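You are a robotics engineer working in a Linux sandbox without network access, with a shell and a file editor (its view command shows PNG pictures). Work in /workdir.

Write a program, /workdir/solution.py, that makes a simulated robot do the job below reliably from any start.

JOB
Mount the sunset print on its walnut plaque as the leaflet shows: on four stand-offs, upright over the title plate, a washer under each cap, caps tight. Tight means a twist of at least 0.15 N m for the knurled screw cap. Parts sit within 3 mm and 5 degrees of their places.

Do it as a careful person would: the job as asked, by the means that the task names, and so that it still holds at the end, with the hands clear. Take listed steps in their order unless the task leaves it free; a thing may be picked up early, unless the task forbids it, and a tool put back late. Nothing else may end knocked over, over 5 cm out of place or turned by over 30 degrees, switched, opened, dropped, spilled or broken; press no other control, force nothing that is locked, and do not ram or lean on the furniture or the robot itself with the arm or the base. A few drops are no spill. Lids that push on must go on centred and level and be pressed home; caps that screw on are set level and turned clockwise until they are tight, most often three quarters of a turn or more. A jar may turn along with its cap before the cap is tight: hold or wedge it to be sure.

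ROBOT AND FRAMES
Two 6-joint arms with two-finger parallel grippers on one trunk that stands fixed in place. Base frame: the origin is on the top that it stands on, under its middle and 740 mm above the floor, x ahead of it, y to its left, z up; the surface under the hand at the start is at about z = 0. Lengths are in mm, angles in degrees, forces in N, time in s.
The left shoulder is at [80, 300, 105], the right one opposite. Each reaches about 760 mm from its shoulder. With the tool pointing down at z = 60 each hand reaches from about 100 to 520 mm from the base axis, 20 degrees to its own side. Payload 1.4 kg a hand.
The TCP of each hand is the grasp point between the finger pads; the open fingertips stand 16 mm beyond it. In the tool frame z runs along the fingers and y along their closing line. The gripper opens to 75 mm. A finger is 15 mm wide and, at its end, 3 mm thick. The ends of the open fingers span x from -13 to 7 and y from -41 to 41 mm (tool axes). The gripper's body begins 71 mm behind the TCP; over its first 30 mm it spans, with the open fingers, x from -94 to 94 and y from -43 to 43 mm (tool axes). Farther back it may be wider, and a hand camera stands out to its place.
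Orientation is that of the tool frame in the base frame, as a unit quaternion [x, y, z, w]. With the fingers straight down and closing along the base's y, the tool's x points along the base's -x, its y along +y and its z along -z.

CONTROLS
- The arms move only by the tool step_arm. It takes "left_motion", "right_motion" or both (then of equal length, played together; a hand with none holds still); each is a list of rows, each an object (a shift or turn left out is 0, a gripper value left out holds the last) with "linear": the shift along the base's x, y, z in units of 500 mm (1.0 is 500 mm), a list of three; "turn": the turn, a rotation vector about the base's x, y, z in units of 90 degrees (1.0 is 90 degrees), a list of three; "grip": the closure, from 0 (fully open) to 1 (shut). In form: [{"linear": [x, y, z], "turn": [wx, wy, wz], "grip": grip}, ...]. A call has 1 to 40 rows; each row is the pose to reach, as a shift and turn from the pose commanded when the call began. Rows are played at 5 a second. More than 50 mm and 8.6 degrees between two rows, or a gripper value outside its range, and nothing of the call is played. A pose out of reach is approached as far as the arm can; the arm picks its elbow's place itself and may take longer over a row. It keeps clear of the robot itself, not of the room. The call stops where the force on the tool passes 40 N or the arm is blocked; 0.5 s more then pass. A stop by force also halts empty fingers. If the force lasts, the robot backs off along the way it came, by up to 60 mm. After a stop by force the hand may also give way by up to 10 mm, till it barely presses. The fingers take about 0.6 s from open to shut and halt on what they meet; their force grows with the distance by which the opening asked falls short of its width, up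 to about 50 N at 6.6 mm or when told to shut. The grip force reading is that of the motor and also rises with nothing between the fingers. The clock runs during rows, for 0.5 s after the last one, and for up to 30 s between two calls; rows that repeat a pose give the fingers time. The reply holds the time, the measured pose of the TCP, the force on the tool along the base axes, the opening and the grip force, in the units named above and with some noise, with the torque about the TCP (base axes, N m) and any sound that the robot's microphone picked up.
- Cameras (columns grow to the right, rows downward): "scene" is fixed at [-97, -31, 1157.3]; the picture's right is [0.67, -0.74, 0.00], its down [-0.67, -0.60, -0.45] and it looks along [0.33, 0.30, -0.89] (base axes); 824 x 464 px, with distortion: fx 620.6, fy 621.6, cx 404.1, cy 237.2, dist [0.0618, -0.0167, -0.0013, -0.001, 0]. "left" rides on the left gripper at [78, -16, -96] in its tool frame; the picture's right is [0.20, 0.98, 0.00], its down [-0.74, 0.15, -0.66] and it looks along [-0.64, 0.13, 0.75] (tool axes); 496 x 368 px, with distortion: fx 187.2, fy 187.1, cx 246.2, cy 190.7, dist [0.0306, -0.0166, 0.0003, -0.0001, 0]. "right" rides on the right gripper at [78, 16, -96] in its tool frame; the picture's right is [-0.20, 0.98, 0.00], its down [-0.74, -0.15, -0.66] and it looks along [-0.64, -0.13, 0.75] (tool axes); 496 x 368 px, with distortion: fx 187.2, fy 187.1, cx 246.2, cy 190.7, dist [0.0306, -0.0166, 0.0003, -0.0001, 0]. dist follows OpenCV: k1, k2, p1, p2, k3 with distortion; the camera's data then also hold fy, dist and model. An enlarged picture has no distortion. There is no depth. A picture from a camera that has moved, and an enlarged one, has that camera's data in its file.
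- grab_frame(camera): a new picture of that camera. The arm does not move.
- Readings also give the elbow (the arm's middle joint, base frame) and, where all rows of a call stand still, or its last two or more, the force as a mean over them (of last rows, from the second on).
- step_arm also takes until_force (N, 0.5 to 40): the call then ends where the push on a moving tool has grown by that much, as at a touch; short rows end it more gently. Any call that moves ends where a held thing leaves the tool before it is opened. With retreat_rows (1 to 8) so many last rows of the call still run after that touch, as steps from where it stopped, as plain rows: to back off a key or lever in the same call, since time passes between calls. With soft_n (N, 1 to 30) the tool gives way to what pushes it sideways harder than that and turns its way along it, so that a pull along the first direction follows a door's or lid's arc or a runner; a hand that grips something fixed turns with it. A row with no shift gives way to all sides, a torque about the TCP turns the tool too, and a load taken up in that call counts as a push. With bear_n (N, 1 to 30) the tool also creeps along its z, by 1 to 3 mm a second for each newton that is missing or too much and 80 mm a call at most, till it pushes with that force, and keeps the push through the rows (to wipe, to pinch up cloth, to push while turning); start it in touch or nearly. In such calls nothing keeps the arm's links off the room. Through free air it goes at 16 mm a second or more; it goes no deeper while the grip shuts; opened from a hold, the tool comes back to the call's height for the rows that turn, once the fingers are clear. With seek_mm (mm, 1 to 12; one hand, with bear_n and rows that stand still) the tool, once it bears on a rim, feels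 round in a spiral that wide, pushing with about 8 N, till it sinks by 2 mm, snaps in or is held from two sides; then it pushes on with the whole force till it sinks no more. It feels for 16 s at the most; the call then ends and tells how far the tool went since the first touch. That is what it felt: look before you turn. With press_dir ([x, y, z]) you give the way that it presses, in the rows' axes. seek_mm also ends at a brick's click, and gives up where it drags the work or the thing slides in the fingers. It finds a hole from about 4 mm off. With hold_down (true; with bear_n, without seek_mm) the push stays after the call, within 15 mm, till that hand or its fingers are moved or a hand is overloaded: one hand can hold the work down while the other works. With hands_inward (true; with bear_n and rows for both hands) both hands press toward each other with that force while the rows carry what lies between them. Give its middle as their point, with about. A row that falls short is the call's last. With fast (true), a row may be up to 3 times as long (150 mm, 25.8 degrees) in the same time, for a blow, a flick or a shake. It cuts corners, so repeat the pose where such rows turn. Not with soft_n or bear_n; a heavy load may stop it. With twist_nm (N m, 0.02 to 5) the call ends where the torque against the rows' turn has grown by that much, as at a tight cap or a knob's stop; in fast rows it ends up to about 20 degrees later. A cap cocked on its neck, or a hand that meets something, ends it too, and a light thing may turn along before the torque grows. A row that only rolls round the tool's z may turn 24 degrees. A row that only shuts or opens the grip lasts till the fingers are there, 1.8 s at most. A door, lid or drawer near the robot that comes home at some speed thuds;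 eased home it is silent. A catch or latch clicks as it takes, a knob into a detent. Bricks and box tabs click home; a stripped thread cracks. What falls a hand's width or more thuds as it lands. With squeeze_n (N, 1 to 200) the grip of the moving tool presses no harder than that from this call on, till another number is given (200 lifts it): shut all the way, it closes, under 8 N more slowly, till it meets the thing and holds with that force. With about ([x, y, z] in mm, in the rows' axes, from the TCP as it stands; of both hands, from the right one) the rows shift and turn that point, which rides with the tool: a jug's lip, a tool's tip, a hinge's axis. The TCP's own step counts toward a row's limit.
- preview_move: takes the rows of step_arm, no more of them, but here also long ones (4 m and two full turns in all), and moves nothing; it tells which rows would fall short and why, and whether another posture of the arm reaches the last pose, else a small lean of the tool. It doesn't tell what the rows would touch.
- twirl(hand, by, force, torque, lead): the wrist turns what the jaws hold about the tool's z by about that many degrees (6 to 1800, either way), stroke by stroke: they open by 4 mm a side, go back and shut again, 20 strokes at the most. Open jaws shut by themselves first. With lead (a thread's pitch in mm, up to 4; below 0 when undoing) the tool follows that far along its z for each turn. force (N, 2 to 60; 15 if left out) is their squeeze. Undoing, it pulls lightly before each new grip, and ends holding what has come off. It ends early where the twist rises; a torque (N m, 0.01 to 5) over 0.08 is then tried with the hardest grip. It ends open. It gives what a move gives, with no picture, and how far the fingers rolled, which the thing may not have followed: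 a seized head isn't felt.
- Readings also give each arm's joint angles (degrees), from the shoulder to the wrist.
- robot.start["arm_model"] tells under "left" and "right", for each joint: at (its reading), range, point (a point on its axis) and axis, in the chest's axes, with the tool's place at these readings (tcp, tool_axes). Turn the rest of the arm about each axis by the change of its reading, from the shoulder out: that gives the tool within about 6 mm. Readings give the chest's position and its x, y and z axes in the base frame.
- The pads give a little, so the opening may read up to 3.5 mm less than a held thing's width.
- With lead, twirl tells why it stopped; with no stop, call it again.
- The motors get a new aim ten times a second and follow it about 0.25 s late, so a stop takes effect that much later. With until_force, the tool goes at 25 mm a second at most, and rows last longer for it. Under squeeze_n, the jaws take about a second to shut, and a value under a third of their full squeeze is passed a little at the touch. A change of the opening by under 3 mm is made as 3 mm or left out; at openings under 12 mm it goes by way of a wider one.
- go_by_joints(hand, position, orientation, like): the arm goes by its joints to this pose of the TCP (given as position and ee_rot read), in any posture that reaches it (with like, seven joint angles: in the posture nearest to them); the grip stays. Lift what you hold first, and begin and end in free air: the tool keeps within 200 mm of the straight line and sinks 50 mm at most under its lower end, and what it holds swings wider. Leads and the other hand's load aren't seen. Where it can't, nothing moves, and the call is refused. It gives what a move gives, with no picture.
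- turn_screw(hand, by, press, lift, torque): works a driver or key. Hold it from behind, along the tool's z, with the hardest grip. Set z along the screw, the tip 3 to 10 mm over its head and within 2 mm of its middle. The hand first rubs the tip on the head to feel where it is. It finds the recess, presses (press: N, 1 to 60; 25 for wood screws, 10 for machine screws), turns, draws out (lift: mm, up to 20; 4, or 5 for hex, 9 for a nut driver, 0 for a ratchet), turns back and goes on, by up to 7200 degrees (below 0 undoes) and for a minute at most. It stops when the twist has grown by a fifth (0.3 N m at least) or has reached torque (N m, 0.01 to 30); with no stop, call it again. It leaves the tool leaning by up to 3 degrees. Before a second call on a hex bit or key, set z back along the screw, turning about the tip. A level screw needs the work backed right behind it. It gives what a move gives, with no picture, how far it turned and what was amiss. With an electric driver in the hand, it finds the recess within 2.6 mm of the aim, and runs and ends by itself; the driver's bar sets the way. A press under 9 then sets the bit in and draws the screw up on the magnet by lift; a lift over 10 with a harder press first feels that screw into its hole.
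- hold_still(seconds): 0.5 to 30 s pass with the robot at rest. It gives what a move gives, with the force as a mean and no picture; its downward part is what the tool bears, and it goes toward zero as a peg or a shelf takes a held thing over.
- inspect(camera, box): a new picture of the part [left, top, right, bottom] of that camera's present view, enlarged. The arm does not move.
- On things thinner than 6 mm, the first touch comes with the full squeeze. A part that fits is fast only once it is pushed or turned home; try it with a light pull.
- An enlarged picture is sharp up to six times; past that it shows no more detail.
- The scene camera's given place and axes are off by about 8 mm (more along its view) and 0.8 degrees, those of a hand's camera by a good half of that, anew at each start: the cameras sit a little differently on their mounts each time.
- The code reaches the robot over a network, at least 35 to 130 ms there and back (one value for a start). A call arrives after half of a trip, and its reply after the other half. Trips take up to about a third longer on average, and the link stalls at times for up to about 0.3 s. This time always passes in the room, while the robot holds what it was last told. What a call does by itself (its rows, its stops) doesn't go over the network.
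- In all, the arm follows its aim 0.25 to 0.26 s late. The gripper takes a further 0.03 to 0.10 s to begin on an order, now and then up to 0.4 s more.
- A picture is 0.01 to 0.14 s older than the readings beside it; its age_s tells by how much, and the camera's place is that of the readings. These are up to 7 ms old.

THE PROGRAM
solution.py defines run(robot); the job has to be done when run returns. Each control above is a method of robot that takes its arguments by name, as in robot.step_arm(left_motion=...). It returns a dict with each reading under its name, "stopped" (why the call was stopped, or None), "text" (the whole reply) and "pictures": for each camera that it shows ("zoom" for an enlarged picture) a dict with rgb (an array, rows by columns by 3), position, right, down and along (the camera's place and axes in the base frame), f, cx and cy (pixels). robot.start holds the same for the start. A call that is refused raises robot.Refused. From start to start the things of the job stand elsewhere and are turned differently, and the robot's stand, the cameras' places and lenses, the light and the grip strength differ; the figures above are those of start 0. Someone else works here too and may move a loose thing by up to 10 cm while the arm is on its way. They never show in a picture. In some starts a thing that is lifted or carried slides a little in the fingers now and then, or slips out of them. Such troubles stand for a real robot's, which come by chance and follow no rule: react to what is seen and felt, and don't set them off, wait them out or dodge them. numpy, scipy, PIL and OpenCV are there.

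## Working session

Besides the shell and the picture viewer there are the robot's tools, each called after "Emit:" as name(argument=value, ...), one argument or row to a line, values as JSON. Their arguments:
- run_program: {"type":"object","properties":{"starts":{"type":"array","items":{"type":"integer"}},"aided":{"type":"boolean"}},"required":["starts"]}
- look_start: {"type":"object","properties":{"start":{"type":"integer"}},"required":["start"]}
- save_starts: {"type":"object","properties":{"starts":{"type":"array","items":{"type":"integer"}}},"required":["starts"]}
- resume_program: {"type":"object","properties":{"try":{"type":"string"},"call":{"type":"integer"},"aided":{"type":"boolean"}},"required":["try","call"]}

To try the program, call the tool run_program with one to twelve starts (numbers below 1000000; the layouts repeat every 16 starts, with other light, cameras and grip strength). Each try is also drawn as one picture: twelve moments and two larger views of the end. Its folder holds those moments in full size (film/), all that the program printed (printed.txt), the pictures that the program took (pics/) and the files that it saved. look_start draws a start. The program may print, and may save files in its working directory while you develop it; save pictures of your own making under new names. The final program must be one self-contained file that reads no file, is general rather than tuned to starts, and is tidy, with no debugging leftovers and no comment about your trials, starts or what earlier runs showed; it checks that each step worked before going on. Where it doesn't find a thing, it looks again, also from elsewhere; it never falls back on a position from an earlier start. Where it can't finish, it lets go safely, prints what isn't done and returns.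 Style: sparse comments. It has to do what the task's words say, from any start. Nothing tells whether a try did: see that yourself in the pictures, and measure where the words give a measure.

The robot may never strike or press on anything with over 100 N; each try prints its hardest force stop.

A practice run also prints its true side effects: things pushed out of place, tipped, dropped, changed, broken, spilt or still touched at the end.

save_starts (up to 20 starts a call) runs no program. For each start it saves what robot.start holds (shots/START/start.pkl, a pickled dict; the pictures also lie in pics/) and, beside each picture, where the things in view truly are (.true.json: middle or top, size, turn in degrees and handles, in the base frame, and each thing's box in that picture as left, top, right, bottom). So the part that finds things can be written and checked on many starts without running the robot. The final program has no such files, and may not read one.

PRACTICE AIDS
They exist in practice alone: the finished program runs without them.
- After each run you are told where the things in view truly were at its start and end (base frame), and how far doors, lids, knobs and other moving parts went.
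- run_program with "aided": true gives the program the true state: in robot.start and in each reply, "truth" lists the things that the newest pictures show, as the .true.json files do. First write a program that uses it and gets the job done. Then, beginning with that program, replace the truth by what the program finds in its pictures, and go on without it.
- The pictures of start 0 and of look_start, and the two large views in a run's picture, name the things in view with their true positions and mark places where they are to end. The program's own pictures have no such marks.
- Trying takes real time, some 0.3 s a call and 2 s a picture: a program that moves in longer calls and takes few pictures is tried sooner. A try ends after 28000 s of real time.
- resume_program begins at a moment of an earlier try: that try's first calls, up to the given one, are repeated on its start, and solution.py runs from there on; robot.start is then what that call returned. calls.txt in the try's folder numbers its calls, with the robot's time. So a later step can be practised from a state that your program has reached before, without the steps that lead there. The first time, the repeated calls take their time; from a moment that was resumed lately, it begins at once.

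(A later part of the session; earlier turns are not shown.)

```bash
cd /workdir && wc -l src/*.py && cat src/sheet.py
```

```text
   291 src/arm.py
    58 src/belief.py
    89 src/cam.py
   100 src/caps.py
   134 src/edge.py
   149 src/find.py
   322 src/hands.py
    74 src/job.py
   124 src/kin.py
   139 src/parts.py
   170 src/room.py
   288 src/scene.py
   481 src/sheet.py
   169 src/things.py
  2588 total


DEPTH, GAP, TILTS, STEEP = 17., 22., (3., 6., 10., 14., 18., 24., 30.), 12.
SHEET = vec(*((x, y, z) for x in np.linspace(-1, 1, 7) * PRINT[0] for y in np.linspace(-1, 1, 5) * PRINT[1] for z in (-1, 0)))
FACE = vec(*((x, 0., z) for z in range(16, -30, -3) for x in np.linspace(.75 * (z - 25), 7, 6)))
PALM = vec(*((x, 0., -64.) for x in range(-96, 12, 8)), (55., 0., -90.), (85., 0., -80.))


class Pinch:
    """A way to hold the print by its faces. T is the tool's pose in the print's frame; away takes the fingers off it."""

    def __init__(self, arm, edge, offset, angle, flip):
        E, z, y = pose(rz(90 * edge)), rz(angle) @ vec(1, 0, 0), UP * flip
        tip = vec(DEPTH - PRINT[edge % 2], offset, -.5)
        self.arm, self.T, self.spot = arm, E @ pose(np.c_[np.cross(y, z), y, z], tip - 16 * z), app(E, tip - 8 * z)
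        self.away = next(-d * E[:3, 0] for d in range(27, 200, 3)
                         if not within(app(self.T, np.r_[FACE, PALM]) - d * E[:3, 0], PRINT, 9).any())
        self.fits = np.linalg.norm(self.away) < 40 and not within(app(self.T, PALM), PRINT, 8).any()
        self.cost, self.snags = (angle / 50) ** 2 + (offset / 70) ** 2 + .7 * (flip != arm.chain.sign), 0
        self.name = arm.side[0], edge, offset, angle, int(flip * arm.chain.sign)  #D


class Sheet(Thing):
    """The print as it rides on a carrier, an arm or the plaque. The belief keeps how it has shifted about a pivot."""
    weight, top = 2., 60.

    def __init__(self, at, carrier, T, pivot, sigma):
        self.belief, self.model, self.at, self.uses = carrier.belief, print_model, at, np.r_[at, carrier.at]
        self.carrier, self.T, self.pivot = carrier, T, pivot
        self.belief.reset(at, np.zeros(6), sigma)

    def held(self, x=None):
        return self.T @ moved(pose(p=self.pivot), (self.belief.x if x is None else x)[self.at]) @ pose(p=-self.pivot)

    def pose(self, x=None):
        return self.carrier.pose(x) @ self.held(x)

    def points(self):
        return app(self.held(), SHEET)

    @staticmethod
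    def visible(P, view):
        """The share of the print's rim that this picture shows."""
        return view.clear(view.project(app(P, np.concatenate([e.P for e in print_model(UP, None)])))).mean()

    def locate(self, view, guesses=()):
        """Learns from this picture, also trying these poses of the print. Tells whether it was found."""
        fit = max((self.measure(view, None, P) for P in (None, *guesses)), key=lambda fit: fit.hits() * fit.share())
        print(f'      sheet {fit.share():.2f} {fit.hits()}', gap(fit.T, self.pose()))  #D
        return self.accept(fit)


class Lie:
    """The print at P on a support of some size, over whose far edge it tips when lifted at a spot."""

    def __init__(self, P, support=None, size=HOLES[2]):
        self.P, self.support, self.size = P, P if support is None else support, size

    def hinge(self, spot):
        """That edge, as a pose with x away from the spot; None if the print would tip over a corner."""
        middle = app(inv(self.support), self.P[:3, 3])
        way = (middle - app(inv(self.support) @ self.P, spot))[:2]
        reach = (np.sign(way) * self.size[:2] - middle[:2]) / (way + 1e-9)
        k = int(np.where(reach > 0, reach, np.inf).argmin())
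        if abs(middle[:2] + way * reach[k])[1 - k] > self.size[1 - k] - 8:
            return None
        return self.support @ pose(rz(90 * k + 180 * (way[k] < 0))) @ pose(p=(self.size[k], 0, middle[2] - 1))

    def tool(self, pinch, tilt, lift=90., T=None):
        """The pose of a tool that holds the print, tipped by tilt, as T; or its edge, with the print tipped only by lift."""
        H = self.hinge(pinch.spot)
        held, now = (H @ pose(ry(a)) @ inv(H) @ self.P for a in (tilt, min(lift, tilt)))
        return shifted(held @ (pinch.T if T is None else T), app(now, pinch.spot) - app(held, pinch.spot))

    def stations(self, pinch, tilt, T=None):
        """Tool poses: holding the tipped print, round the edge of the lying one, and drawn back from that."""
        flat = self.tool(pinch, tilt, 0., T)
        return self.tool(pinch, tilt, T=T), flat, shifted(flat, self.P[:3, :3] @ pinch.away)

    def play(self, tool):
        """How far the open fingers stay from the print's faces."""
        T = inv(self.P) @ tool
        sides = [(app(T, FACE + (0, s * GAP / 2, 0)) + .5 * UP) * (1, 1, s * np.sign(T[2, 1])) for s in (-1, 1)]
        return min(P[within(P, PRINT, 3), 2].min(initial=9.) for P in sides)


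class Push:
    """A way to shove the print on the tips of the studs: the back of a finger meets its rim as the gripper opens."""
    NARROW, BACK, SPREAD = 14., vec(-2., 2.8, 10.), np.linalg.norm(HOLES[0])

    def __init__(self, edge, place):
        self.way = rz(90 * edge)[:, 0]
        self.spot = rz(90 * edge) @ vec(-PRINT[edge % 2], place * PRINT[1 - edge % 2], -.5)
        twist = np.linalg.pinv(np.c_[np.eye(2), np.cross(UP, self.spot)[:2] / self.SPREAD]) @ self.way[:2]
        self.shifts = twist[:2] + twist[2] * np.cross(UP, HOLES)[:, :2] / self.SPREAD
        self.name = edge, round(float(place), 2)  #D

    def reach(self, misses):
        """How far to push so that the holes miss their studs least, and by how much that lessens the misses."""
        d = max(0., -(misses * self.shifts).sum() / (self.shifts ** 2).sum())
        return d, (np.linalg.norm(misses) - np.linalg.norm(misses + d * self.shifts)) / 2

    def tool(self, P, hand, lean):
        """The pose from which to push; hand tells which finger does it."""
        R = down(heading(P[:3, :3] @ self.way) - 90 * hand, lean)
        return pose(R, app(P, self.spot) - R @ ((self.BACK + (0., self.NARROW / 2 + 5., 0.)) * (1, hand, 1)))

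    def opening(self, P, tool):
        """The opening at which the finger meets the rim."""
        return 2 * (abs(app(inv(tool) @ P, self.spot)[1]) - self.BACK[1])


class Mounting:
    """Brings the print from its rest onto the studs, if need be from hand to hand."""
    SLIP, WIDE, TIPS = vec(6., 6., .5, 1.5, 1.5, 3.), 38., STUDS[0, 2] + 1.

    def __init__(self, scene):
        self.scene, self.at = scene, scene.belief.add(np.zeros(6), np.ones(6))
        self.pinch, self.retreat, self.perched, self.lost, self.searches, self.empty = None, None, None, False, 0, {}
        self.pinches = [pinch for arm in scene.arms for edge in range(4)
                        for offset in ((-55, -28, 0, 28, 55) if edge % 2 else (-20, 0, 20)) for angle in range(-60, 61, 15)
                        for flip in (1, -1) if (pinch := Pinch(arm, edge, offset, angle, flip)).fits]
        self.pushes = [Push(edge, place) for edge in range(4) for place in np.linspace(-.84, .84, 7)]
        fists = np.array([app(pinch.T, FIST[:, :3]) for pinch in self.pinches])
        sides, bearings = np.array([(pinch.arm.chain.sign, heading(pinch.T[:3, 2])) for pinch in self.pinches]).T
        apart = np.array([(np.linalg.norm(fists[:, :, None] - fist, axis=-1) - FIST[:, 3:] - FIST[:, 3]).min((1, 2)) for fist in fists])
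        skew = np.abs(wrap((bearings - bearings[:, None]) * sides - 100))
        cost = 1.5 + (np.maximum(skew - 25, 0) / 30) ** 2 + (np.maximum(35 - apart, 0) / 20) ** 2
        self.passing = np.where((sides != sides[:, None]) & (apart > 10) & (skew < 66), cost, np.inf)

    def step(self):
        """Does what comes next. Tells whether the print is mounted."""
        arm = self.scene.holder()
        if self.scene.mounted:
            return True
        if self.lost:
            self.find()
        elif self.perched:
            self.nudge()
        elif arm is None:
            self.take()
        else:
            meeting = self.next_meeting()
            self.hand_over(*meeting) if meeting else self.lay(arm)
        return False

    def holds(self, arm):
        """The print is too thin to show in the opening, but the motor presses harder on it than on nothing."""
        return arm.squeeze > 1.15 * self.empty[arm]

    def recover(self):
        if self.retreat:
            self.withdraw()
            self.lost = self.scene.holder() is None
        arm = self.scene.holder()
        if arm and not self.holds(arm):
            arm.hold, self.lost = None, True
        elif arm:
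            self.pinch.snags += 1
        self.scene.recover()

    def give_up(self):
        """Lays the print where that is easiest."""
        if arm := self.scene.holder():
            rest = self.scene.rest
            lies = [self.on_studs()] + [Lie(pose(rz(yaw), rest[:3, 3] + PRINT[2] * UP), rest, REST) for yaw in range(0, 360, 15)]
            self.scene.hand_room(arm)
            lie = min(lies, key=lambda lie: self.effort(self.pinch, lie)[0])
            self.lower(arm, lie, self.carry(arm, lie))

    def on_studs(self):
        return Lie(self.scene.plaque.pose() @ pose(p=vec(*SEAT[:2], self.TIPS - 2.)))

    def lying(self):
        scene = self.scene
        return Lie(scene.print.pose(), scene.rest, REST) if scene.stray is None else Lie(scene.stray)

    def effort(self, pinch, lie):
        """The cost of making or giving up this pinch, and the tilt that it takes."""
        best, arm = (np.inf, None), pinch.arm
        if lie.hinge(pinch.spot) is None or np.linalg.norm(app(lie.P @ pinch.T, Chain.HAND) - arm.chain.base) > 620:
            return best
        for tilt in TILTS:
            if (cost := (tilt / 14) ** 2) < best[0]:
                held, flat, back = lie.stations(pinch, tilt)
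                tools = flat, back, held, moved(flat, gap(back, flat) / 2), shifted(held, 25 * UP), shifted(back, 25 * UP)
                if (cost := cost + self.scene.strain(arm, tools, GAP, 2.5)) < best[0]:
                    cost += (max(0., 6 - lie.play(flat)) / 1.5) ** 2 + (max(0., abs(arm.solve(held)[4]) - 60) / 20) ** 2
                    best = min(best, (cost, tilt), key=lambda b: b[0])
        return best

    def efforts(self, lie):
        out = []
        for arm in self.scene.arms:
            self.scene.hand_room(arm)
            out += [self.effort(pinch, lie)[0] for pinch in self.pinches if pinch.arm is arm]
        return np.array(out)

    def tilt(self, pinch, lie):
        self.scene.hand_room(pinch.arm)
        tilt = self.effort(pinch, lie)[1]
        if tilt is None:
            raise Setback('there is no room to hold the print there')
        return tilt

    def prospects(self):
        """For each pinch, the cost of laying the print on the studs from it, and of making it and all that must follow."""
        own, snags = np.array([(pinch.cost, pinch.snags) for pinch in self.pinches]).T
        end = 1.5 * self.efforts(self.on_studs()) + 2 * snags
        whole = own + 2 * snags + end
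        for _ in range(3):
            whole = own + 2 * snags + np.minimum(end, (self.passing + whole).min(1))
        return end, whole

    def first_pinch(self):
        costs = self.efforts(self.lying()) + self.prospects()[1]
        print('print plan', self.pinches[costs.argmin()].name, f'{costs.min():.1f}')  #D
        if not np.isfinite(costs.min()):
            raise Setback('the print cannot be grasped where it lies')
        return self.pinches[costs.argmin()]

    def next_meeting(self):
        """The other hand's pinch and the print's pose for a hand-over; None if the print is better laid down as it is held."""
        (end, whole), now = self.prospects(), self.pinches.index(self.pinch)
        onward, best = self.passing[now] + whole, (end[now], None)
        for k in np.argsort(onward)[:40]:
            if onward[k] < best[0]:
                cost, P = self.meeting(self.pinches[k])
                best = min(best, (onward[k] + max(0., cost - 2.), (self.pinches[k], P)), key=lambda b: b[0])
        print('  onward', f'{end[now]:.1f} {onward.min():.1f} {best[0]:.1f}', best[1] and (best[1][0].name, best[1][1][:3, 3], round(heading(best[1][1][:3, 0]))))  #D
        return best[1]

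    def meeting(self, taking):
        """The best place to hold the print level for this pinch of the other hand, with its cost."""
        scene, pair, places, best = self.scene, (self.pinch, taking), [], (np.inf, None)
        grips, between = (inv(self.pinch.arm.hold.held()), taking.T), heading(self.pinch.T[:3, 2] + taking.T[:3, 2])
        for x, y, z, yaw in itertools.product(range(220, 461, 60), range(-180, 181, 60), (130, 210), range(-45, 46, 15)):
            P = pose(rz(yaw - between), (x, y, z))
            qs = [pinch.arm.solve(P @ T) for pinch, T in zip(pair, grips)]
            room = [pinch.arm.chain.room(q) for pinch, q in zip(pair, qs)]
            if min(room) > 6:
                places.append((sum((max(0., abs(q[4]) - 45) / 25) ** 2 + (max(0., 18 - r) / 12) ** 2 for q, r in zip(qs, room))
                               + abs(y) / 400 + (x + z) / 600, P, qs))
        for cost, P, qs in sorted(places, key=lambda place: place[0]):
            for pinch, T, other, q in zip(pair, grips, pair[::-1], qs[::-1]):
                if cost < best[0]:
                    scene.hand_room(pinch.arm)
                    cost += np.inf if scene.room.distance(np.pad(app(P, SHEET), ((0, 0), (0, 1)))).min() < 35 else 0.
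                    scene.room.balls = arm_balls(other.arm, q)
                    cost += scene.strain(pinch.arm, [P @ shifted(T, n * pinch.away) for n in (0, 1, 2)], self.WIDE, 6.)
            best = min(best, (cost, P), key=lambda b: b[0])
        return best

    def confirm(self, arm):
        """Looks whether the print lies as believed. If not, its rest may have been moved with it."""
        scene, before = self.scene, self.scene.print.pose()
        wide, far = arm.look(), scene.overhead.zoom(before[:3, 3], 420)
        fits = [scene.print.watch(view) for view in (far, wide)]
        print('  print seen', [fit and (round(fit.share(), 2), int(fit.hits())) for fit in fits], gap(scene.print.pose(), before))  #D
        if not any(fits):
            self.lost = not scene.print.find([scene.overhead.look(), wide])
            scene.rest = scene.print.pose() @ inv(before) @ scene.rest
            raise Setback('the print is not where it was')

    def ready(self, arm, T, width):
        """Goes to this pose, and feels there what it is to hold nothing."""
        self.scene.travel(arm, leaning(arm, T), width)
        arm.grip(0., 7, squeeze_n=200)
        self.empty[arm] = arm.squeeze
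        arm.grip(width, 3)

    def shut(self, pinch):
        arm = pinch.arm
        arm.grip(0., 7)
        print(f'  shut {arm.width:.1f} {arm.squeeze:.0f}/{self.empty[arm]:.0f}', arm.aim - arm.q, arm.force)  #D
        if not self.holds(arm):
            raise Setback('the fingers missed the print')
        arm.hold, self.pinch, self.retreat = Sheet(self.at, arm, inv(pinch.T), pinch.spot, self.SLIP), pinch, None
        pinch.snags -= 1

    def take(self):
        scene, pinch = self.scene, self.first_pinch()
        arm, tilt = pinch.arm, self.tilt(pinch, self.lying())
        pinch.snags += .5
        scene.park(scene.other(arm))
        self.ready(arm, shifted(self.lying().stations(pinch, tilt)[2], 45 * UP), GAP)
        if scene.stray is None:
            self.confirm(arm)
        held, flat, back = self.lying().stations(pinch, tilt)
        lifted = [self.lying().tool(pinch, tilt, lift) for lift in np.arange(STEEP, 31., 6.)]
        pinch.snags += .5
        arm.slide(back, within=2.)
        self.retreat = arm, GAP, flat, back
        arm.slide(flat, within=2.)
        arm.slide(lifted[0], within=3.)
        self.shut(pinch)
        scene.stray, scene.things = None, [thing for thing in scene.things if thing is not scene.print]
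        arm.follow([q for a, b in zip(lifted, lifted[1:] + [shifted(held, 30 * UP)]) for q in arm.straight(b, a) or [None]], 12.)
        self.measure(arm)

    def measure(self, arm):
        """Finds with the fixed camera how the print sits in the fingers."""
        sheet = arm.hold
        if not self.holds(arm):
            raise Setback('the print has left the fingers')
        sheet.belief.loosen(self.at, self.SLIP * (.1, .1, .2, .2, .2, .1))
        view = self.scene.overhead.zoom(sheet.pose()[:3, 3], 420)
        if not sheet.locate(view) and Sheet.visible(sheet.pose(), view) > .3:
            sheet.belief.loosen(self.at, self.SLIP * 1.5)
            sheet.locate(view, [sheet.pose() @ pose(rz(turn), sheet.pivot) @ pose(p=-sheet.pivot) for turn in (7, -7, 15, -15, 25, -25)])
        arm.robot.stash('sheet', view, P=sheet.pose(), plaque=self.scene.plaque.pose(), stack=list(self.scene.stack))  #D
        print('    sheet', sheet.belief.x[self.at], f'vis {Sheet.visible(sheet.pose(), view):.2f}')  #D
        return view

    def hand_over(self, taking, P):
        scene, giving = self.scene, self.pinch
        giver, taker = giving.arm, taking.arm
        taking.snags += 1
        scene.park(taker)
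        scene.travel(giver, giver.solve(P @ inv(giver.hold.held())))
        self.measure(giver)
        flat, back = (giver.hold.pose() @ shifted(taking.T, n * taking.away) for n in (0, 2))
        self.ready(taker, back, self.WIDE)
        self.retreat = taker, self.WIDE, flat, back
        taker.slide(flat, within=2.)
        away = giver.hold.pose()[:3, :3] @ giving.away
        self.shut(taking)
        self.retreat = giver, self.WIDE, giver.tool(), shifted(giver.tool(), 2 * away)
        self.withdraw()
        scene.park(giver)
        self.measure(taker)

    def withdraw(self):
        """Opens the fingers that are round the print's edge and takes them away."""
        (arm, width, flat, back), self.retreat = self.retreat, None
        arm.hold = None
        arm.grip(width, 3)
        arm.slide(flat, 5., within=2.5)
        arm.slide(back, 8.)
        arm.follow([leaning(arm, shifted(back, 45 * UP))], 20.)

    def carry(self, arm, lie):
        """Takes the print over the place where it is to lie. Gives its tilt."""
        tilt = self.tilt(self.pinch, lie)
        T = lie.tool(self.pinch, tilt, T=inv(arm.hold.held()))
        self.scene.travel(arm, next((q for h in (35, 25, 15) if arm.chain.room(q := arm.solve(shifted(T, h * UP))) > 1), None))
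        return tilt

    def lower(self, arm, lie, tilt):
        """Lays the print down. The fingers stay shut while it is so steep that it would slide."""
        T = inv(arm.hold.held())
        held, flat, back = lie.stations(self.pinch, tilt, T)
        arm.slide(shifted(held, 9 * UP), within=1.5)
        for lift in np.arange(max(tilt, STEEP), STEEP - 1, -6.):
            arm.slide(lie.tool(self.pinch, tilt, lift, T), 6.)
        self.retreat, self.scene.stray, self.lost = (arm, GAP, flat, back), lie.P, True
        self.withdraw()

    def lay(self, arm):
        """Lays the print on the tips of the studs, its holes as near to them as can be."""
        scene, before = self.scene, self.scene.plaque.pose()
        scene.park(scene.other(arm))
        tilt = self.carry(arm, self.on_studs())
        for view in (self.measure(arm), arm.look()):
            scene.belief.loosen(scene.plaque.at, NUDGE)
            scene.follow(scene.plaque, view.covered([app(arm.hold.pose(), SHEET * (1.04, 1.06, 1.))]))
        print('  lay tilt', tilt, gap(scene.plaque.pose(), before))  #D
        if stride(scene.plaque.pose(), before) > 15:
            raise Setback('the plaque is not where it was')
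        self.lower(arm, self.on_studs(), tilt)
        self.perch(arm, pose(p=vec(*SEAT[:2], self.TIPS)))

    def perch(self, arm, T):
        """Takes a first look at the print on the studs."""
        self.perched, self.lost = Sheet(self.at, self.scene.plaque, T, np.zeros(3), np.ones(6)), False
        self.scene.regard(arm, self.perched.pose()[:3, 3], 240.)
        self.inspect(arm, 6.)

    def inspect(self, arm, shift=.3):
        """Finds how the print lies, which may have shifted so far. Tells whether it still rests on the tips of studs."""
        scene, sheet, view = self.scene, self.perched, arm.look()
        scene.belief.loosen(scene.plaque.at, NUDGE)
        scene.belief.loosen(self.at, (shift + .5, shift + .5, 6., 4., 3., shift / 2 + .3))
        fit = scene.follow(scene.plaque, view.covered([app(sheet.pose(), SHEET * (1 + (3 + shift) / PRINT * (1, 1, 0)))]))
        level = pose(rz(heading(sheet.pose()[:3, 0])), (*sheet.pose()[:2, 3], 0.))
        lies = [(np.eye(3), self.TIPS), (np.eye(3), SEAT[2])] + [(R(s * a), 45.7) for R, a in ((rx, 6.5), (ry, 3.7)) for s in (-1, 1)]
        if not sheet.locate(view, [level @ pose(R, z * UP) for R, z in lies]):
            arm.robot.stash('seated', view, P=sheet.pose(), plaque=scene.plaque.pose(), stack=list(self.scene.stack))  #D
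            self.perched, self.lost = None, True
            raise Setback('the print is not where it was')
        print('  holes', fit and (round(fit.share(), 2), int(fit.hits())), (app(sheet.held(), HOLES) - STUDS).round(1).tolist())  #D
        scene.belief.learn(lambda x: app(sheet.held(x), HOLES)[:, 2] - self.TIPS, self.at, .3 ** 2 * np.eye(4), 25.)
        arm.robot.stash('seated', view, P=sheet.pose(), plaque=scene.plaque.pose(), stack=list(self.scene.stack))  #D
        scene.stray, off = sheet.pose(), app(sheet.held(), HOLES) - STUDS
        if off[:, 2].max() < -6 and np.abs(off[:, :2]).max() < 4:
            scene.mounted, scene.stack, scene.stray, self.perched = True, [SEAT[2]] * 4, None, None
        elif not within(app(inv(sheet.held()), STUDS), PRINT, 1.).all():
            self.perched = None
        return self.perched is not None

    def misses(self):
        return (app(self.perched.held(), HOLES) - STUDS)[:, :2]

    def best_push(self):
        """The push that does most for its cost: push, arm, finger and lean."""
        scene, P, best = self.scene, self.perched.pose(), (np.inf,)
        gains = {push: push.reach(self.misses()) for push in self.pushes}
        most = max(gain for _, gain in gains.values())
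        for arm in scene.arms:
            scene.hand_room(arm)
            for (push, (d, gain)), hand, lean in itertools.product(gains.items(), (1, -1), (0., 12., -12., 24., -24.)):
                T = push.tool(P, hand, lean)
                cost = 5 * (1 - gain / most) + (lean / 24) ** 2 + .7 * (arm in scene.parked) - T[:3, 0] @ (T[:3, 3] - P[:3, 3]) / 110
                if gain > 0 and cost < best[0]:
                    cost += scene.strain(arm, [T, shifted(T, 25 * UP)], Push.NARROW + 10 + 2 * d)
                    best = min(best, (cost, push, arm, hand, lean), key=lambda b: b[0])
        if best[0] == np.inf:
            self.perched = None
            raise Setback('the print cannot be pushed into place')
        return best[1:]

    def nudge(self):
        """Shoves the print a little toward where its holes meet the studs."""
        scene, sheet = self.scene, self.perched
        push, arm, hand, lean = self.best_push()
        print('push', push.name, arm.side, hand, lean, np.round(push.reach(self.misses()), 1))  #D
        scene.park(scene.other(arm))
        scene.travel(arm, arm.solve(shifted(push.tool(sheet.pose(), hand, lean), 25 * UP)), Push.NARROW)
        if self.inspect(arm):
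            arm.slide(push.tool(sheet.pose(), hand, lean), within=1.5)
        short, perched = 0., self.perched and self.inspect(arm)
        for n in range(3):
            d = perched and push.reach(self.misses())[0]
            if not perched or n and d < .7:
                break
            width = push.opening(sheet.pose(), arm.tool()) + 2 * (max(d, .8) + short)
            arm.widen(width)
            arm.grip(Push.NARROW, 2)
            perched = self.inspect(arm, d / 2 + .5)
            short = np.clip((width - push.opening(sheet.pose(), arm.tool())) / 2, -2., 2.)
            print(f'  pushed {d:.1f} at {width:.1f} short {short:.1f}', arm.aim - arm.q)  #D
        arm.slide(shifted(arm.tool(), 25 * UP))

    def find(self):
        """Searches for the print, which may lie anyhow."""
        scene, best = self.scene, None
        scene.things = [thing for thing in scene.things if thing is not scene.print]
        for arm in scene.arms:
            scene.park(arm)
        views = [scene.overhead.look()]
        if self.searches:
            views += scene.search()
        self.searches += 1
        (x, y, yaw), _ = matches(views, print_pattern, 40., count=1)[0]
        arm = min(scene.arms, key=lambda a: math.dist(a.chain.base[:2], (x, y)))
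        scene.regard(arm, vec(x, y, 40.), 260.)
        views = [arm.look()]
        (x, y, yaw), _ = matches(views, print_pattern, 40., count=1)[0]
        scene.regard(arm, vec(x, y, 40.), 230.)
        views.append(arm.look())
        for view, thing in itertools.product(views, scene.things):
            scene.follow(thing, view)
        for view in views:
            arm.place(view)
        for z, lean in itertools.product((41., 22., 55.), (vec(0, 0, 0), *(15 * circle(4)))):
            T = pose(rz(yaw) @ rotv(lean), views[0].on_plane(views[0].project(vec(x, y, 40.)), z))
            fit = track(views, print_model, T, doubt((15., 15., 15.), 10.), (24, 14, 8, 4, 2))
            best = fit if best is None or fit.hits() > best.hits() else best
        print(f'  found print {best.share():.2f} {best.hits()}', best.T[:3, 3], best.T[:3, 2])  #D
        for view in views: arm.robot.stash('sheet', view, P=best.T, plaque=None)  #D
        if best.share() < .55 or best.hits() < 100:
            raise Setback('the print is not to be seen')
        self.lost, self.searches, scene.stray, P = False, 0, best.T, best.T
        if np.abs(app(inv(scene.plaque.pose()) @ P, HOLES) - STUDS).max() < 18:
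            self.perch(arm, inv(scene.plaque.pose()) @ P)
        elif P[2, 2] > .998 and abs(P[2, 3] - PRINT[2]) < 4 and not within(app(inv(scene.plaque.pose()), P[:3, 3]), PLAQUE):
            scene.stray = None
            scene.belief.reset(scene.print.at, (*P[:2, 3], heading(P[:3, 0])), (2., 2., 1.))
            scene.things.append(scene.print)
            if not within(app(inv(scene.rest), P[:3, 3]), REST):
                scene.rest = pose(scene.rest[:3, :3], (*P[:2, 3], 0.))
```

```bash
cd /workdir && cat src/scene.py src/job.py
```

```text
class Overhead:
    """The fixed camera."""

    def __init__(self, robot, belief, arms):
        self.robot, self.belief, self.arms = robot, belief, arms
        self.at = belief.add(np.zeros(6), np.r_[[9.] * 3, [.8] * 3])
        self.given = View(robot.start['pictures']['scene'])

    def camera(self, view=None, x=None):
        return moved(self.given.T, (self.belief.x if x is None else x)[self.at])

    def shake(self, view):
        return np.r_[[.1] * 3, [.005] * 3]

    def place(self, view):
        view.T = self.camera()

    def picture(self, name, **args):
        pic, = getattr(self.robot, name)(camera='scene', **args)['pictures'].values()
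        view = View(pic, self.given.gain)
        view.source = self
        self.place(view)
        return view.covered([hull for arm in self.arms for hull in arm_hulls(arm, arm.q, arm.width)])

    def look(self):
        return self.picture('grab_frame')

    def zoom(self, point, span):
        return self.picture('inspect', box=self.given.box(app(inv(self.camera()), point), span))


class Part:
    """A small part as last seen: its middle, and how often and how well it has shown as each kind."""

    def __init__(self, middle):
        self.middle, self.axis, self.votes, self.weight = middle, UP, {}, 0.
        self.examined, self.snags = False, 0

    @property
    def kind(self):
        return max(self.votes, key=self.votes.get)

    def post(self):
        leans = abs(self.axis[2]) < .97
        return *self.middle[:2], 11. + 3 * leans, self.middle[2] + max(self.kind.height / 2, 11 * leans)


class Scene:
    """Both arms, and what they have seen."""

    def __init__(self, robot):
        self.robot, self.belief, self.room = robot, Belief(), Room()
        self.left, self.right = self.arms = [Arm(robot, side, self.belief) for side in ('left', 'right')]
        self.overhead = Overhead(robot, self.belief, self.arms)
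        self.plaque = Thing(self.belief, self.plaque_model, self.plaque_pattern, 0., PLAQUE[2])
        self.board = Thing(self.belief, board_model, board_pattern, 0., BOARD[2])
        self.print = Thing(self.belief, print_model, print_pattern, PRINT[2], PRINT[2])
        self.things = [self.plaque, self.board, self.print]
        self.stack, self.mounted, self.rest, self.stray = [PLAQUE[2]] * 4, False, None, None
        self.parts, self.views, self.parked = [], {arm: [arm.wide] for arm in self.arms}, set()
        self.searches = 0
        self.chart()

    def plaque_model(self, eye, view):
        return plaque_model(eye, view, self.stack, self.mounted)

    def plaque_pattern(self, P):
        return plaque_pattern(P, self.mounted)

    def other(self, arm):
        return self.right if arm is self.left else self.left

    def holder(self):
        return next((arm for arm in self.arms if arm.hold), None)

    def stud(self, k):
        return app(self.plaque.pose(), STUDS[k])

    def pins(self):
        return app(self.board.pose(), [(x, y, 0.) for x in (-78, -26, 26, 78) for y in (-58, 58)])

    def stacks(self):
        """The posts that the parts on the studs make."""
        return [(*self.stud(k)[:2], 11., z) for k, z in enumerate(self.stack) if z > PLAQUE[2]]

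    def furnish(self, arm=None, spare=None, idle=True):
        """Tells the room what stands in it, but for what stands at the spare place."""
        blocks, posts = [], [(*a.chain.base[:2], 50., 450.) for a in self.arms if a is not arm]
        if self.plaque.known:
            blocks.append((self.plaque.pose(), PLAQUE, -1.))
            posts += [(*self.stud(k)[:2], 3., STUDS[k, 2]) for k in range(4)] + self.stacks()
        if self.mounted:
            blocks.append((self.plaque.pose() @ pose(p=SEAT), PRINT - UP, -1.))
        if self.board.known:
            blocks.append((self.board.pose(), BOARD, -1.))
            posts += [(*p[:2], 3., 21.) for p in self.pins()]
        if self.rest is not None:
            blocks.append((self.rest, REST + (3., 3., 0.), -1.))
        if self.print.known and self.print in self.things:
            blocks.append((self.print.pose(), PRINT, -1.))
        if self.stray is not None:
            level = pose(rz(heading(self.stray[:3, 0])), (*self.stray[:2, 3], 0.))
            blocks.append((level, vec(*PRINT[:2], app(self.stray, SHEET)[:, 2].max()), -1.))
        posts += [part.post() for part in self.parts]
        other = self.other(arm)
        self.room.balls = arm_balls(other, other.q, other.hold) if arm and idle else []
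        self.room.blocks = blocks
        self.room.posts = [p for p in posts if spare is None or math.dist(p[:2], spare[:2]) > 5]

    def hand_room(self, arm):
        """Furnishes the room for a hand that may touch the print."""
        self.furnish(arm, idle=False)
        self.room.blocks = [block for block in self.room.blocks if block[1][0] != PRINT[0]]

    def chart(self):
        self.furnish()
        self.room.chart([view for views in self.views.values() for view in views])

    def support(self, p):
        """The height of what lies under this point."""
        self.furnish()
        return max([size[2] for T, size, _ in self.room.blocks if within(app(inv(T), p), size)], default=0.)

    def strain(self, arm, tools, width, least=1.):
        """A cost for coming near to joint limits and things in these poses; infinite if they can't be taken."""
        path = []
        for T in tools:
            path.append(arm.solve(T))
            if arm.chain.room(path[-1]) < 3:
                return np.inf
        room, clear = min(map(arm.chain.room, path)), self.room.clearance(arm, path, width).min()
        return np.inf if clear < least else (max(0., 9 - room) / 5) ** 2 + (max(0., 7 - clear) / 4) ** 2

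    def travel(self, arm, goal, width=None):
        width = arm.width if width is None else width
        self.furnish(arm)
        path = None if goal is None else self.room.route(arm, arm.q, goal, max(width, arm.width))
        if path is None:
            raise Setback('no clear path')
        self.parked.discard(arm)
        arm.follow(path, **({} if arm.hold else {'grip': width}))
        if np.abs(arm.q - goal).max() > 4:
            print('  astray', arm.q - goal)  #D
            arm.settle()
            arm.follow([goal])

    def park(self, arm):
        """Folds the arm away to its own side."""
        away = -arm.chain.sign
        for bearing in (75., 50., 25., 0.) * (arm not in self.parked):
            goal = vec(bearing * away, -10., 98., 80., 0., 60. * away)
            self.furnish(arm)
            if self.room.clearance(arm, [goal], arm.width, arm.hold)[0] > 20 * (bearing > 0):
                self.travel(arm, goal)
                self.parked.add(arm)
                break

    def survey(self, arm, bearings=(5, -25, -55, 0, 32, 60), reach=330):
        """Sweeps the hand's camera over the table, from the middle outward as far as the wall allows."""
        away, views = -arm.chain.sign, []
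        for bearing in bearings:
            if bearing:
                bearing *= away
                goal = leaning(arm, pose(down(bearing - 90 * away, -25), rz(bearing) @ vec(reach, 0, 40) + arm.chain.base))
                self.furnish(arm)
                width = arm.width if arm.hold else 0.
                if goal is None or self.room.clearance(arm, [goal], width, arm.hold)[0] < 12:
                    continue
                self.travel(arm, goal, width)
                views.append(arm.look())
            if bearing * away >= 0 and len(views) > 1:
                self.take_in(arm, views)
        self.take_in(arm, views)
        self.list_parts(views)
        self.chart()
        return views

    def search(self, arms=None):
        """Surveys the table again, each time from other places."""
        self.searches += 1
        print('search', self.searches)  #D
        aside, reach = ((0, 330), (12, 270), (-12, 390))[self.searches % 3]
        for arm in self.arms:
            self.lift(arm)
        views = []
        for arm in arms or self.arms:
            self.park(self.other(arm))
            views += self.survey(arm, [bearing + aside for bearing in (5, -25, -55, 32, 60)], reach)
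        return views

    def regard(self, arm, point, distance):
        """Takes the hand's camera to a new place from which it looks down on this point."""
        self.park(self.other(arm))
        self.furnish(arm)
        ahead, now = app(arm.lens(), distance * unit(vec(0., -.25, 1.))), heading(-arm.tool()[:3, 0])
        for yaw, lean in sorted(itertools.product(range(0, 360, 20), (-20., 0., 20., 35.)),
                                key=lambda way: abs(abs(wrap(way[0] - now)) - 50) + 2 * way[1]):
            goal = arm.solve(pose(down(yaw, lean), point - down(yaw, lean) @ ahead))
            if arm.chain.room(goal) > 6 and self.room.clearance(arm, [goal], arm.width)[0] > 12:
                return self.travel(arm, goal)
        raise Setback('there is no place to look from')

    def find_plaque(self, arm):
        if not self.plaque.find([self.overhead.look(), arm.wide]):
            self.search([a for a in self.arms if not isinstance(a.hold, Sheet)])

    def sight(self, arm, k):
        """Learns where the hand stands to this stud. Gives a close picture of the stud."""
        before = self.stud(k)
        self.belief.loosen(self.plaque.at, NUDGE)
        wide, close = arm.look(), arm.zoom(before - 6 * UP, 90)
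        fit = self.follow(self.plaque, wide, close)
        print('    plaque', fit and (round(fit.share(), 2), int(fit.hits())), self.stud(k) - before, self.belief.x[arm.at[21:]])  #D
        if fit is None:
            arm.robot.stash('lost', wide, plaque=self.plaque.pose(), stack=list(self.stack), mounted=self.mounted)  #D
            self.find_plaque(arm)
        if fit is None or np.linalg.norm(self.stud(k) - before) > 8:
            raise Setback('the plaque is not where it was')
        arm.place(close)
        return close

    def lift(self, arm):
        """Takes a hand that is down among the things out of them."""
        if arm not in self.parked and arm.tool()[2, 3] < 70:
            if not arm.hold and arm.width > 16:
                arm.grip(max(arm.width, OPEN), 3)
            arm.follow([leaning(arm, shifted(arm.tool(), h * UP), 0.) for h in (10, 20, 35)], 12.)

    def recover(self):
        """Lifts the hands clear after a setback, and looks for a part that has left the fingers."""
        for arm in self.arms:
            lost = isinstance(arm.hold, Hold) and arm.width < arm.hold.kind.radius
            if lost:
                arm.hold = None
            self.lift(arm)
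            if lost:
                self.search([arm])

    def take_in(self, arm, views):
        fresh = [view for view in views if view not in self.views[arm]]
        if len(self.views[arm]) == 1:
            arm.find_fingers(self.views[arm] + views)
        self.views[arm] += fresh
        for thing in self.things:
            if thing.known:
                for view in sorted(fresh, key=thing.shown, reverse=True):
                    self.follow(thing, view)
            elif fresh:
                thing.find(views)
        self.chart()

    def follow(self, thing, view, close=None):
        """Learns from a picture where a thing lies, also if it has been moved. Gives the fit or None."""
        view.source.place(view)
        fit = thing.watch(view, close)
        if fit is None and thing.shown(view) > 45:
            before = thing.pose()  #D
            if thing.find([view]):
                print('  found anew', thing.top, gap(thing.pose(), before))  #D
                return thing.watch(view, close)
        return fit

    def list_parts(self, views):
        """Adds the loose parts that these pictures show."""
        for view in views:
            view.source.place(view)
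            view = view.covered([np.r_[r * circle(8) + (x, y, PLAQUE[2]), r * circle(8) + (x, y, z)]
                                 for x, y, r, z in self.stacks()])
            for kind, px, score, weight, _ in discs(view):
                top = view.on_plane(px, 17.)
                middle = view.on_plane(px, self.ground(kind, top) + kind.height) - UP * kind.height / 2
                on_base = any(within(middle - arm.chain.base, vec(45., 105.)) for arm in self.arms)
                if score < .7 or on_base or middle[0] > self.room.front(middle[1]) + 10:
                    continue
                part = next((p for p in self.parts if np.linalg.norm((p.middle - middle)[:2]) < 15), None)
                if part is None:
                    self.parts.append(part := Part(middle))
                part.votes[kind] = part.votes.get(kind, 0.) + score ** 4 * math.sqrt(weight)
                if weight * score > part.weight:
                    part.middle, part.weight = middle, weight * score
        self.parts = [part for part in self.parts if max(part.votes.values()) > .2]

    def ground(self, kind, p):
        """The height at which a part would rest here."""
        pinned = kind is WASHER and self.board.known and np.linalg.norm((self.pins() - p)[:, :2], axis=1).min() < 9
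        return 17. if pinned else self.support(p)


class Survey:
    """Finds the plaque, the print, the board and the small parts."""

    def __init__(self, scene):
        self.scene, self.todo = scene, list(scene.arms)

    def step(self):
        scene = self.scene
        if self.todo:
            scene.survey(self.todo[0])
            scene.park(self.todo.pop(0))
            return False
        if not (scene.plaque.known and scene.print.known):
            scene.search()
            raise Setback('the plaque or the print is not to be seen')
        scene.rest = shifted(scene.print.pose(), -PRINT[2] * UP)
        view = scene.overhead.look()
        for thing in sorted(scene.things, key=lambda thing: -thing.known * thing.shown(view)):
            if thing.known:
                fit = thing.watch(view)
                print('  overhead', thing.top, scene.belief.x[thing.at], fit and (round(fit.share(), 2), int(fit.hits())))  #D
        print('  parts', [(p.kind.name[0], *p.middle[:2].round().astype(int).tolist(), round(float(max(p.votes.values())), 1)) for p in scene.parts], 'wall', scene.room.wall)  #D
        return True

    def recover(self):
        self.scene.recover()

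    def give_up(self):
        pass


def carry_out(stage, setbacks=10):
    """Runs a stage to its end. Gives the last setback if it cannot be finished."""
    trouble, last = False, 'too many tries'
    for _ in range(60):
        try:
            if trouble:
                trouble = False
                stage.recover()
            stage.scene.robot.checkpoint(type(stage).__name__, STATE)  #D
            if stage.step():
                return None
        except (Setback, stage.scene.robot.Refused) as why:
            trouble, last, setbacks = True, why, setbacks - 1
            print('SETBACK', why, traceback.extract_tb(why.__traceback__)[1:][-3:] and [f.name for f in traceback.extract_tb(why.__traceback__)[1:]])  #D
            if setbacks < 0:
                break
    return last


def finish(scene, stages):
    global STATE  #D
    STATE = scene, stages  #D
    while stages and not (why := carry_out(stages[0][1])):
        stages.pop(0)
        if len(stages) < UNTIL: return  #D
    if stages:
        print(f'Not done: {", ".join(name for name, _ in stages)} ({why}).')
        with contextlib.suppress(Setback, scene.robot.Refused):
            stages[0][1].recover()
        with contextlib.suppress(Setback, scene.robot.Refused):
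            stages[0][1].give_up()
    for arm in scene.arms:
        with contextlib.suppress(Setback, scene.robot.Refused):
            scene.lift(arm)
            scene.park(arm)


def run(robot):
    scene = Scene(robot)
    finish(scene, [('finding the parts', Survey(scene)), ('the stand-offs', Hardware(scene, BARREL)),
                   ('the print', Mounting(scene)), ('the washers', Hardware(scene, WASHER)), ('the caps', Caps(scene))])
```

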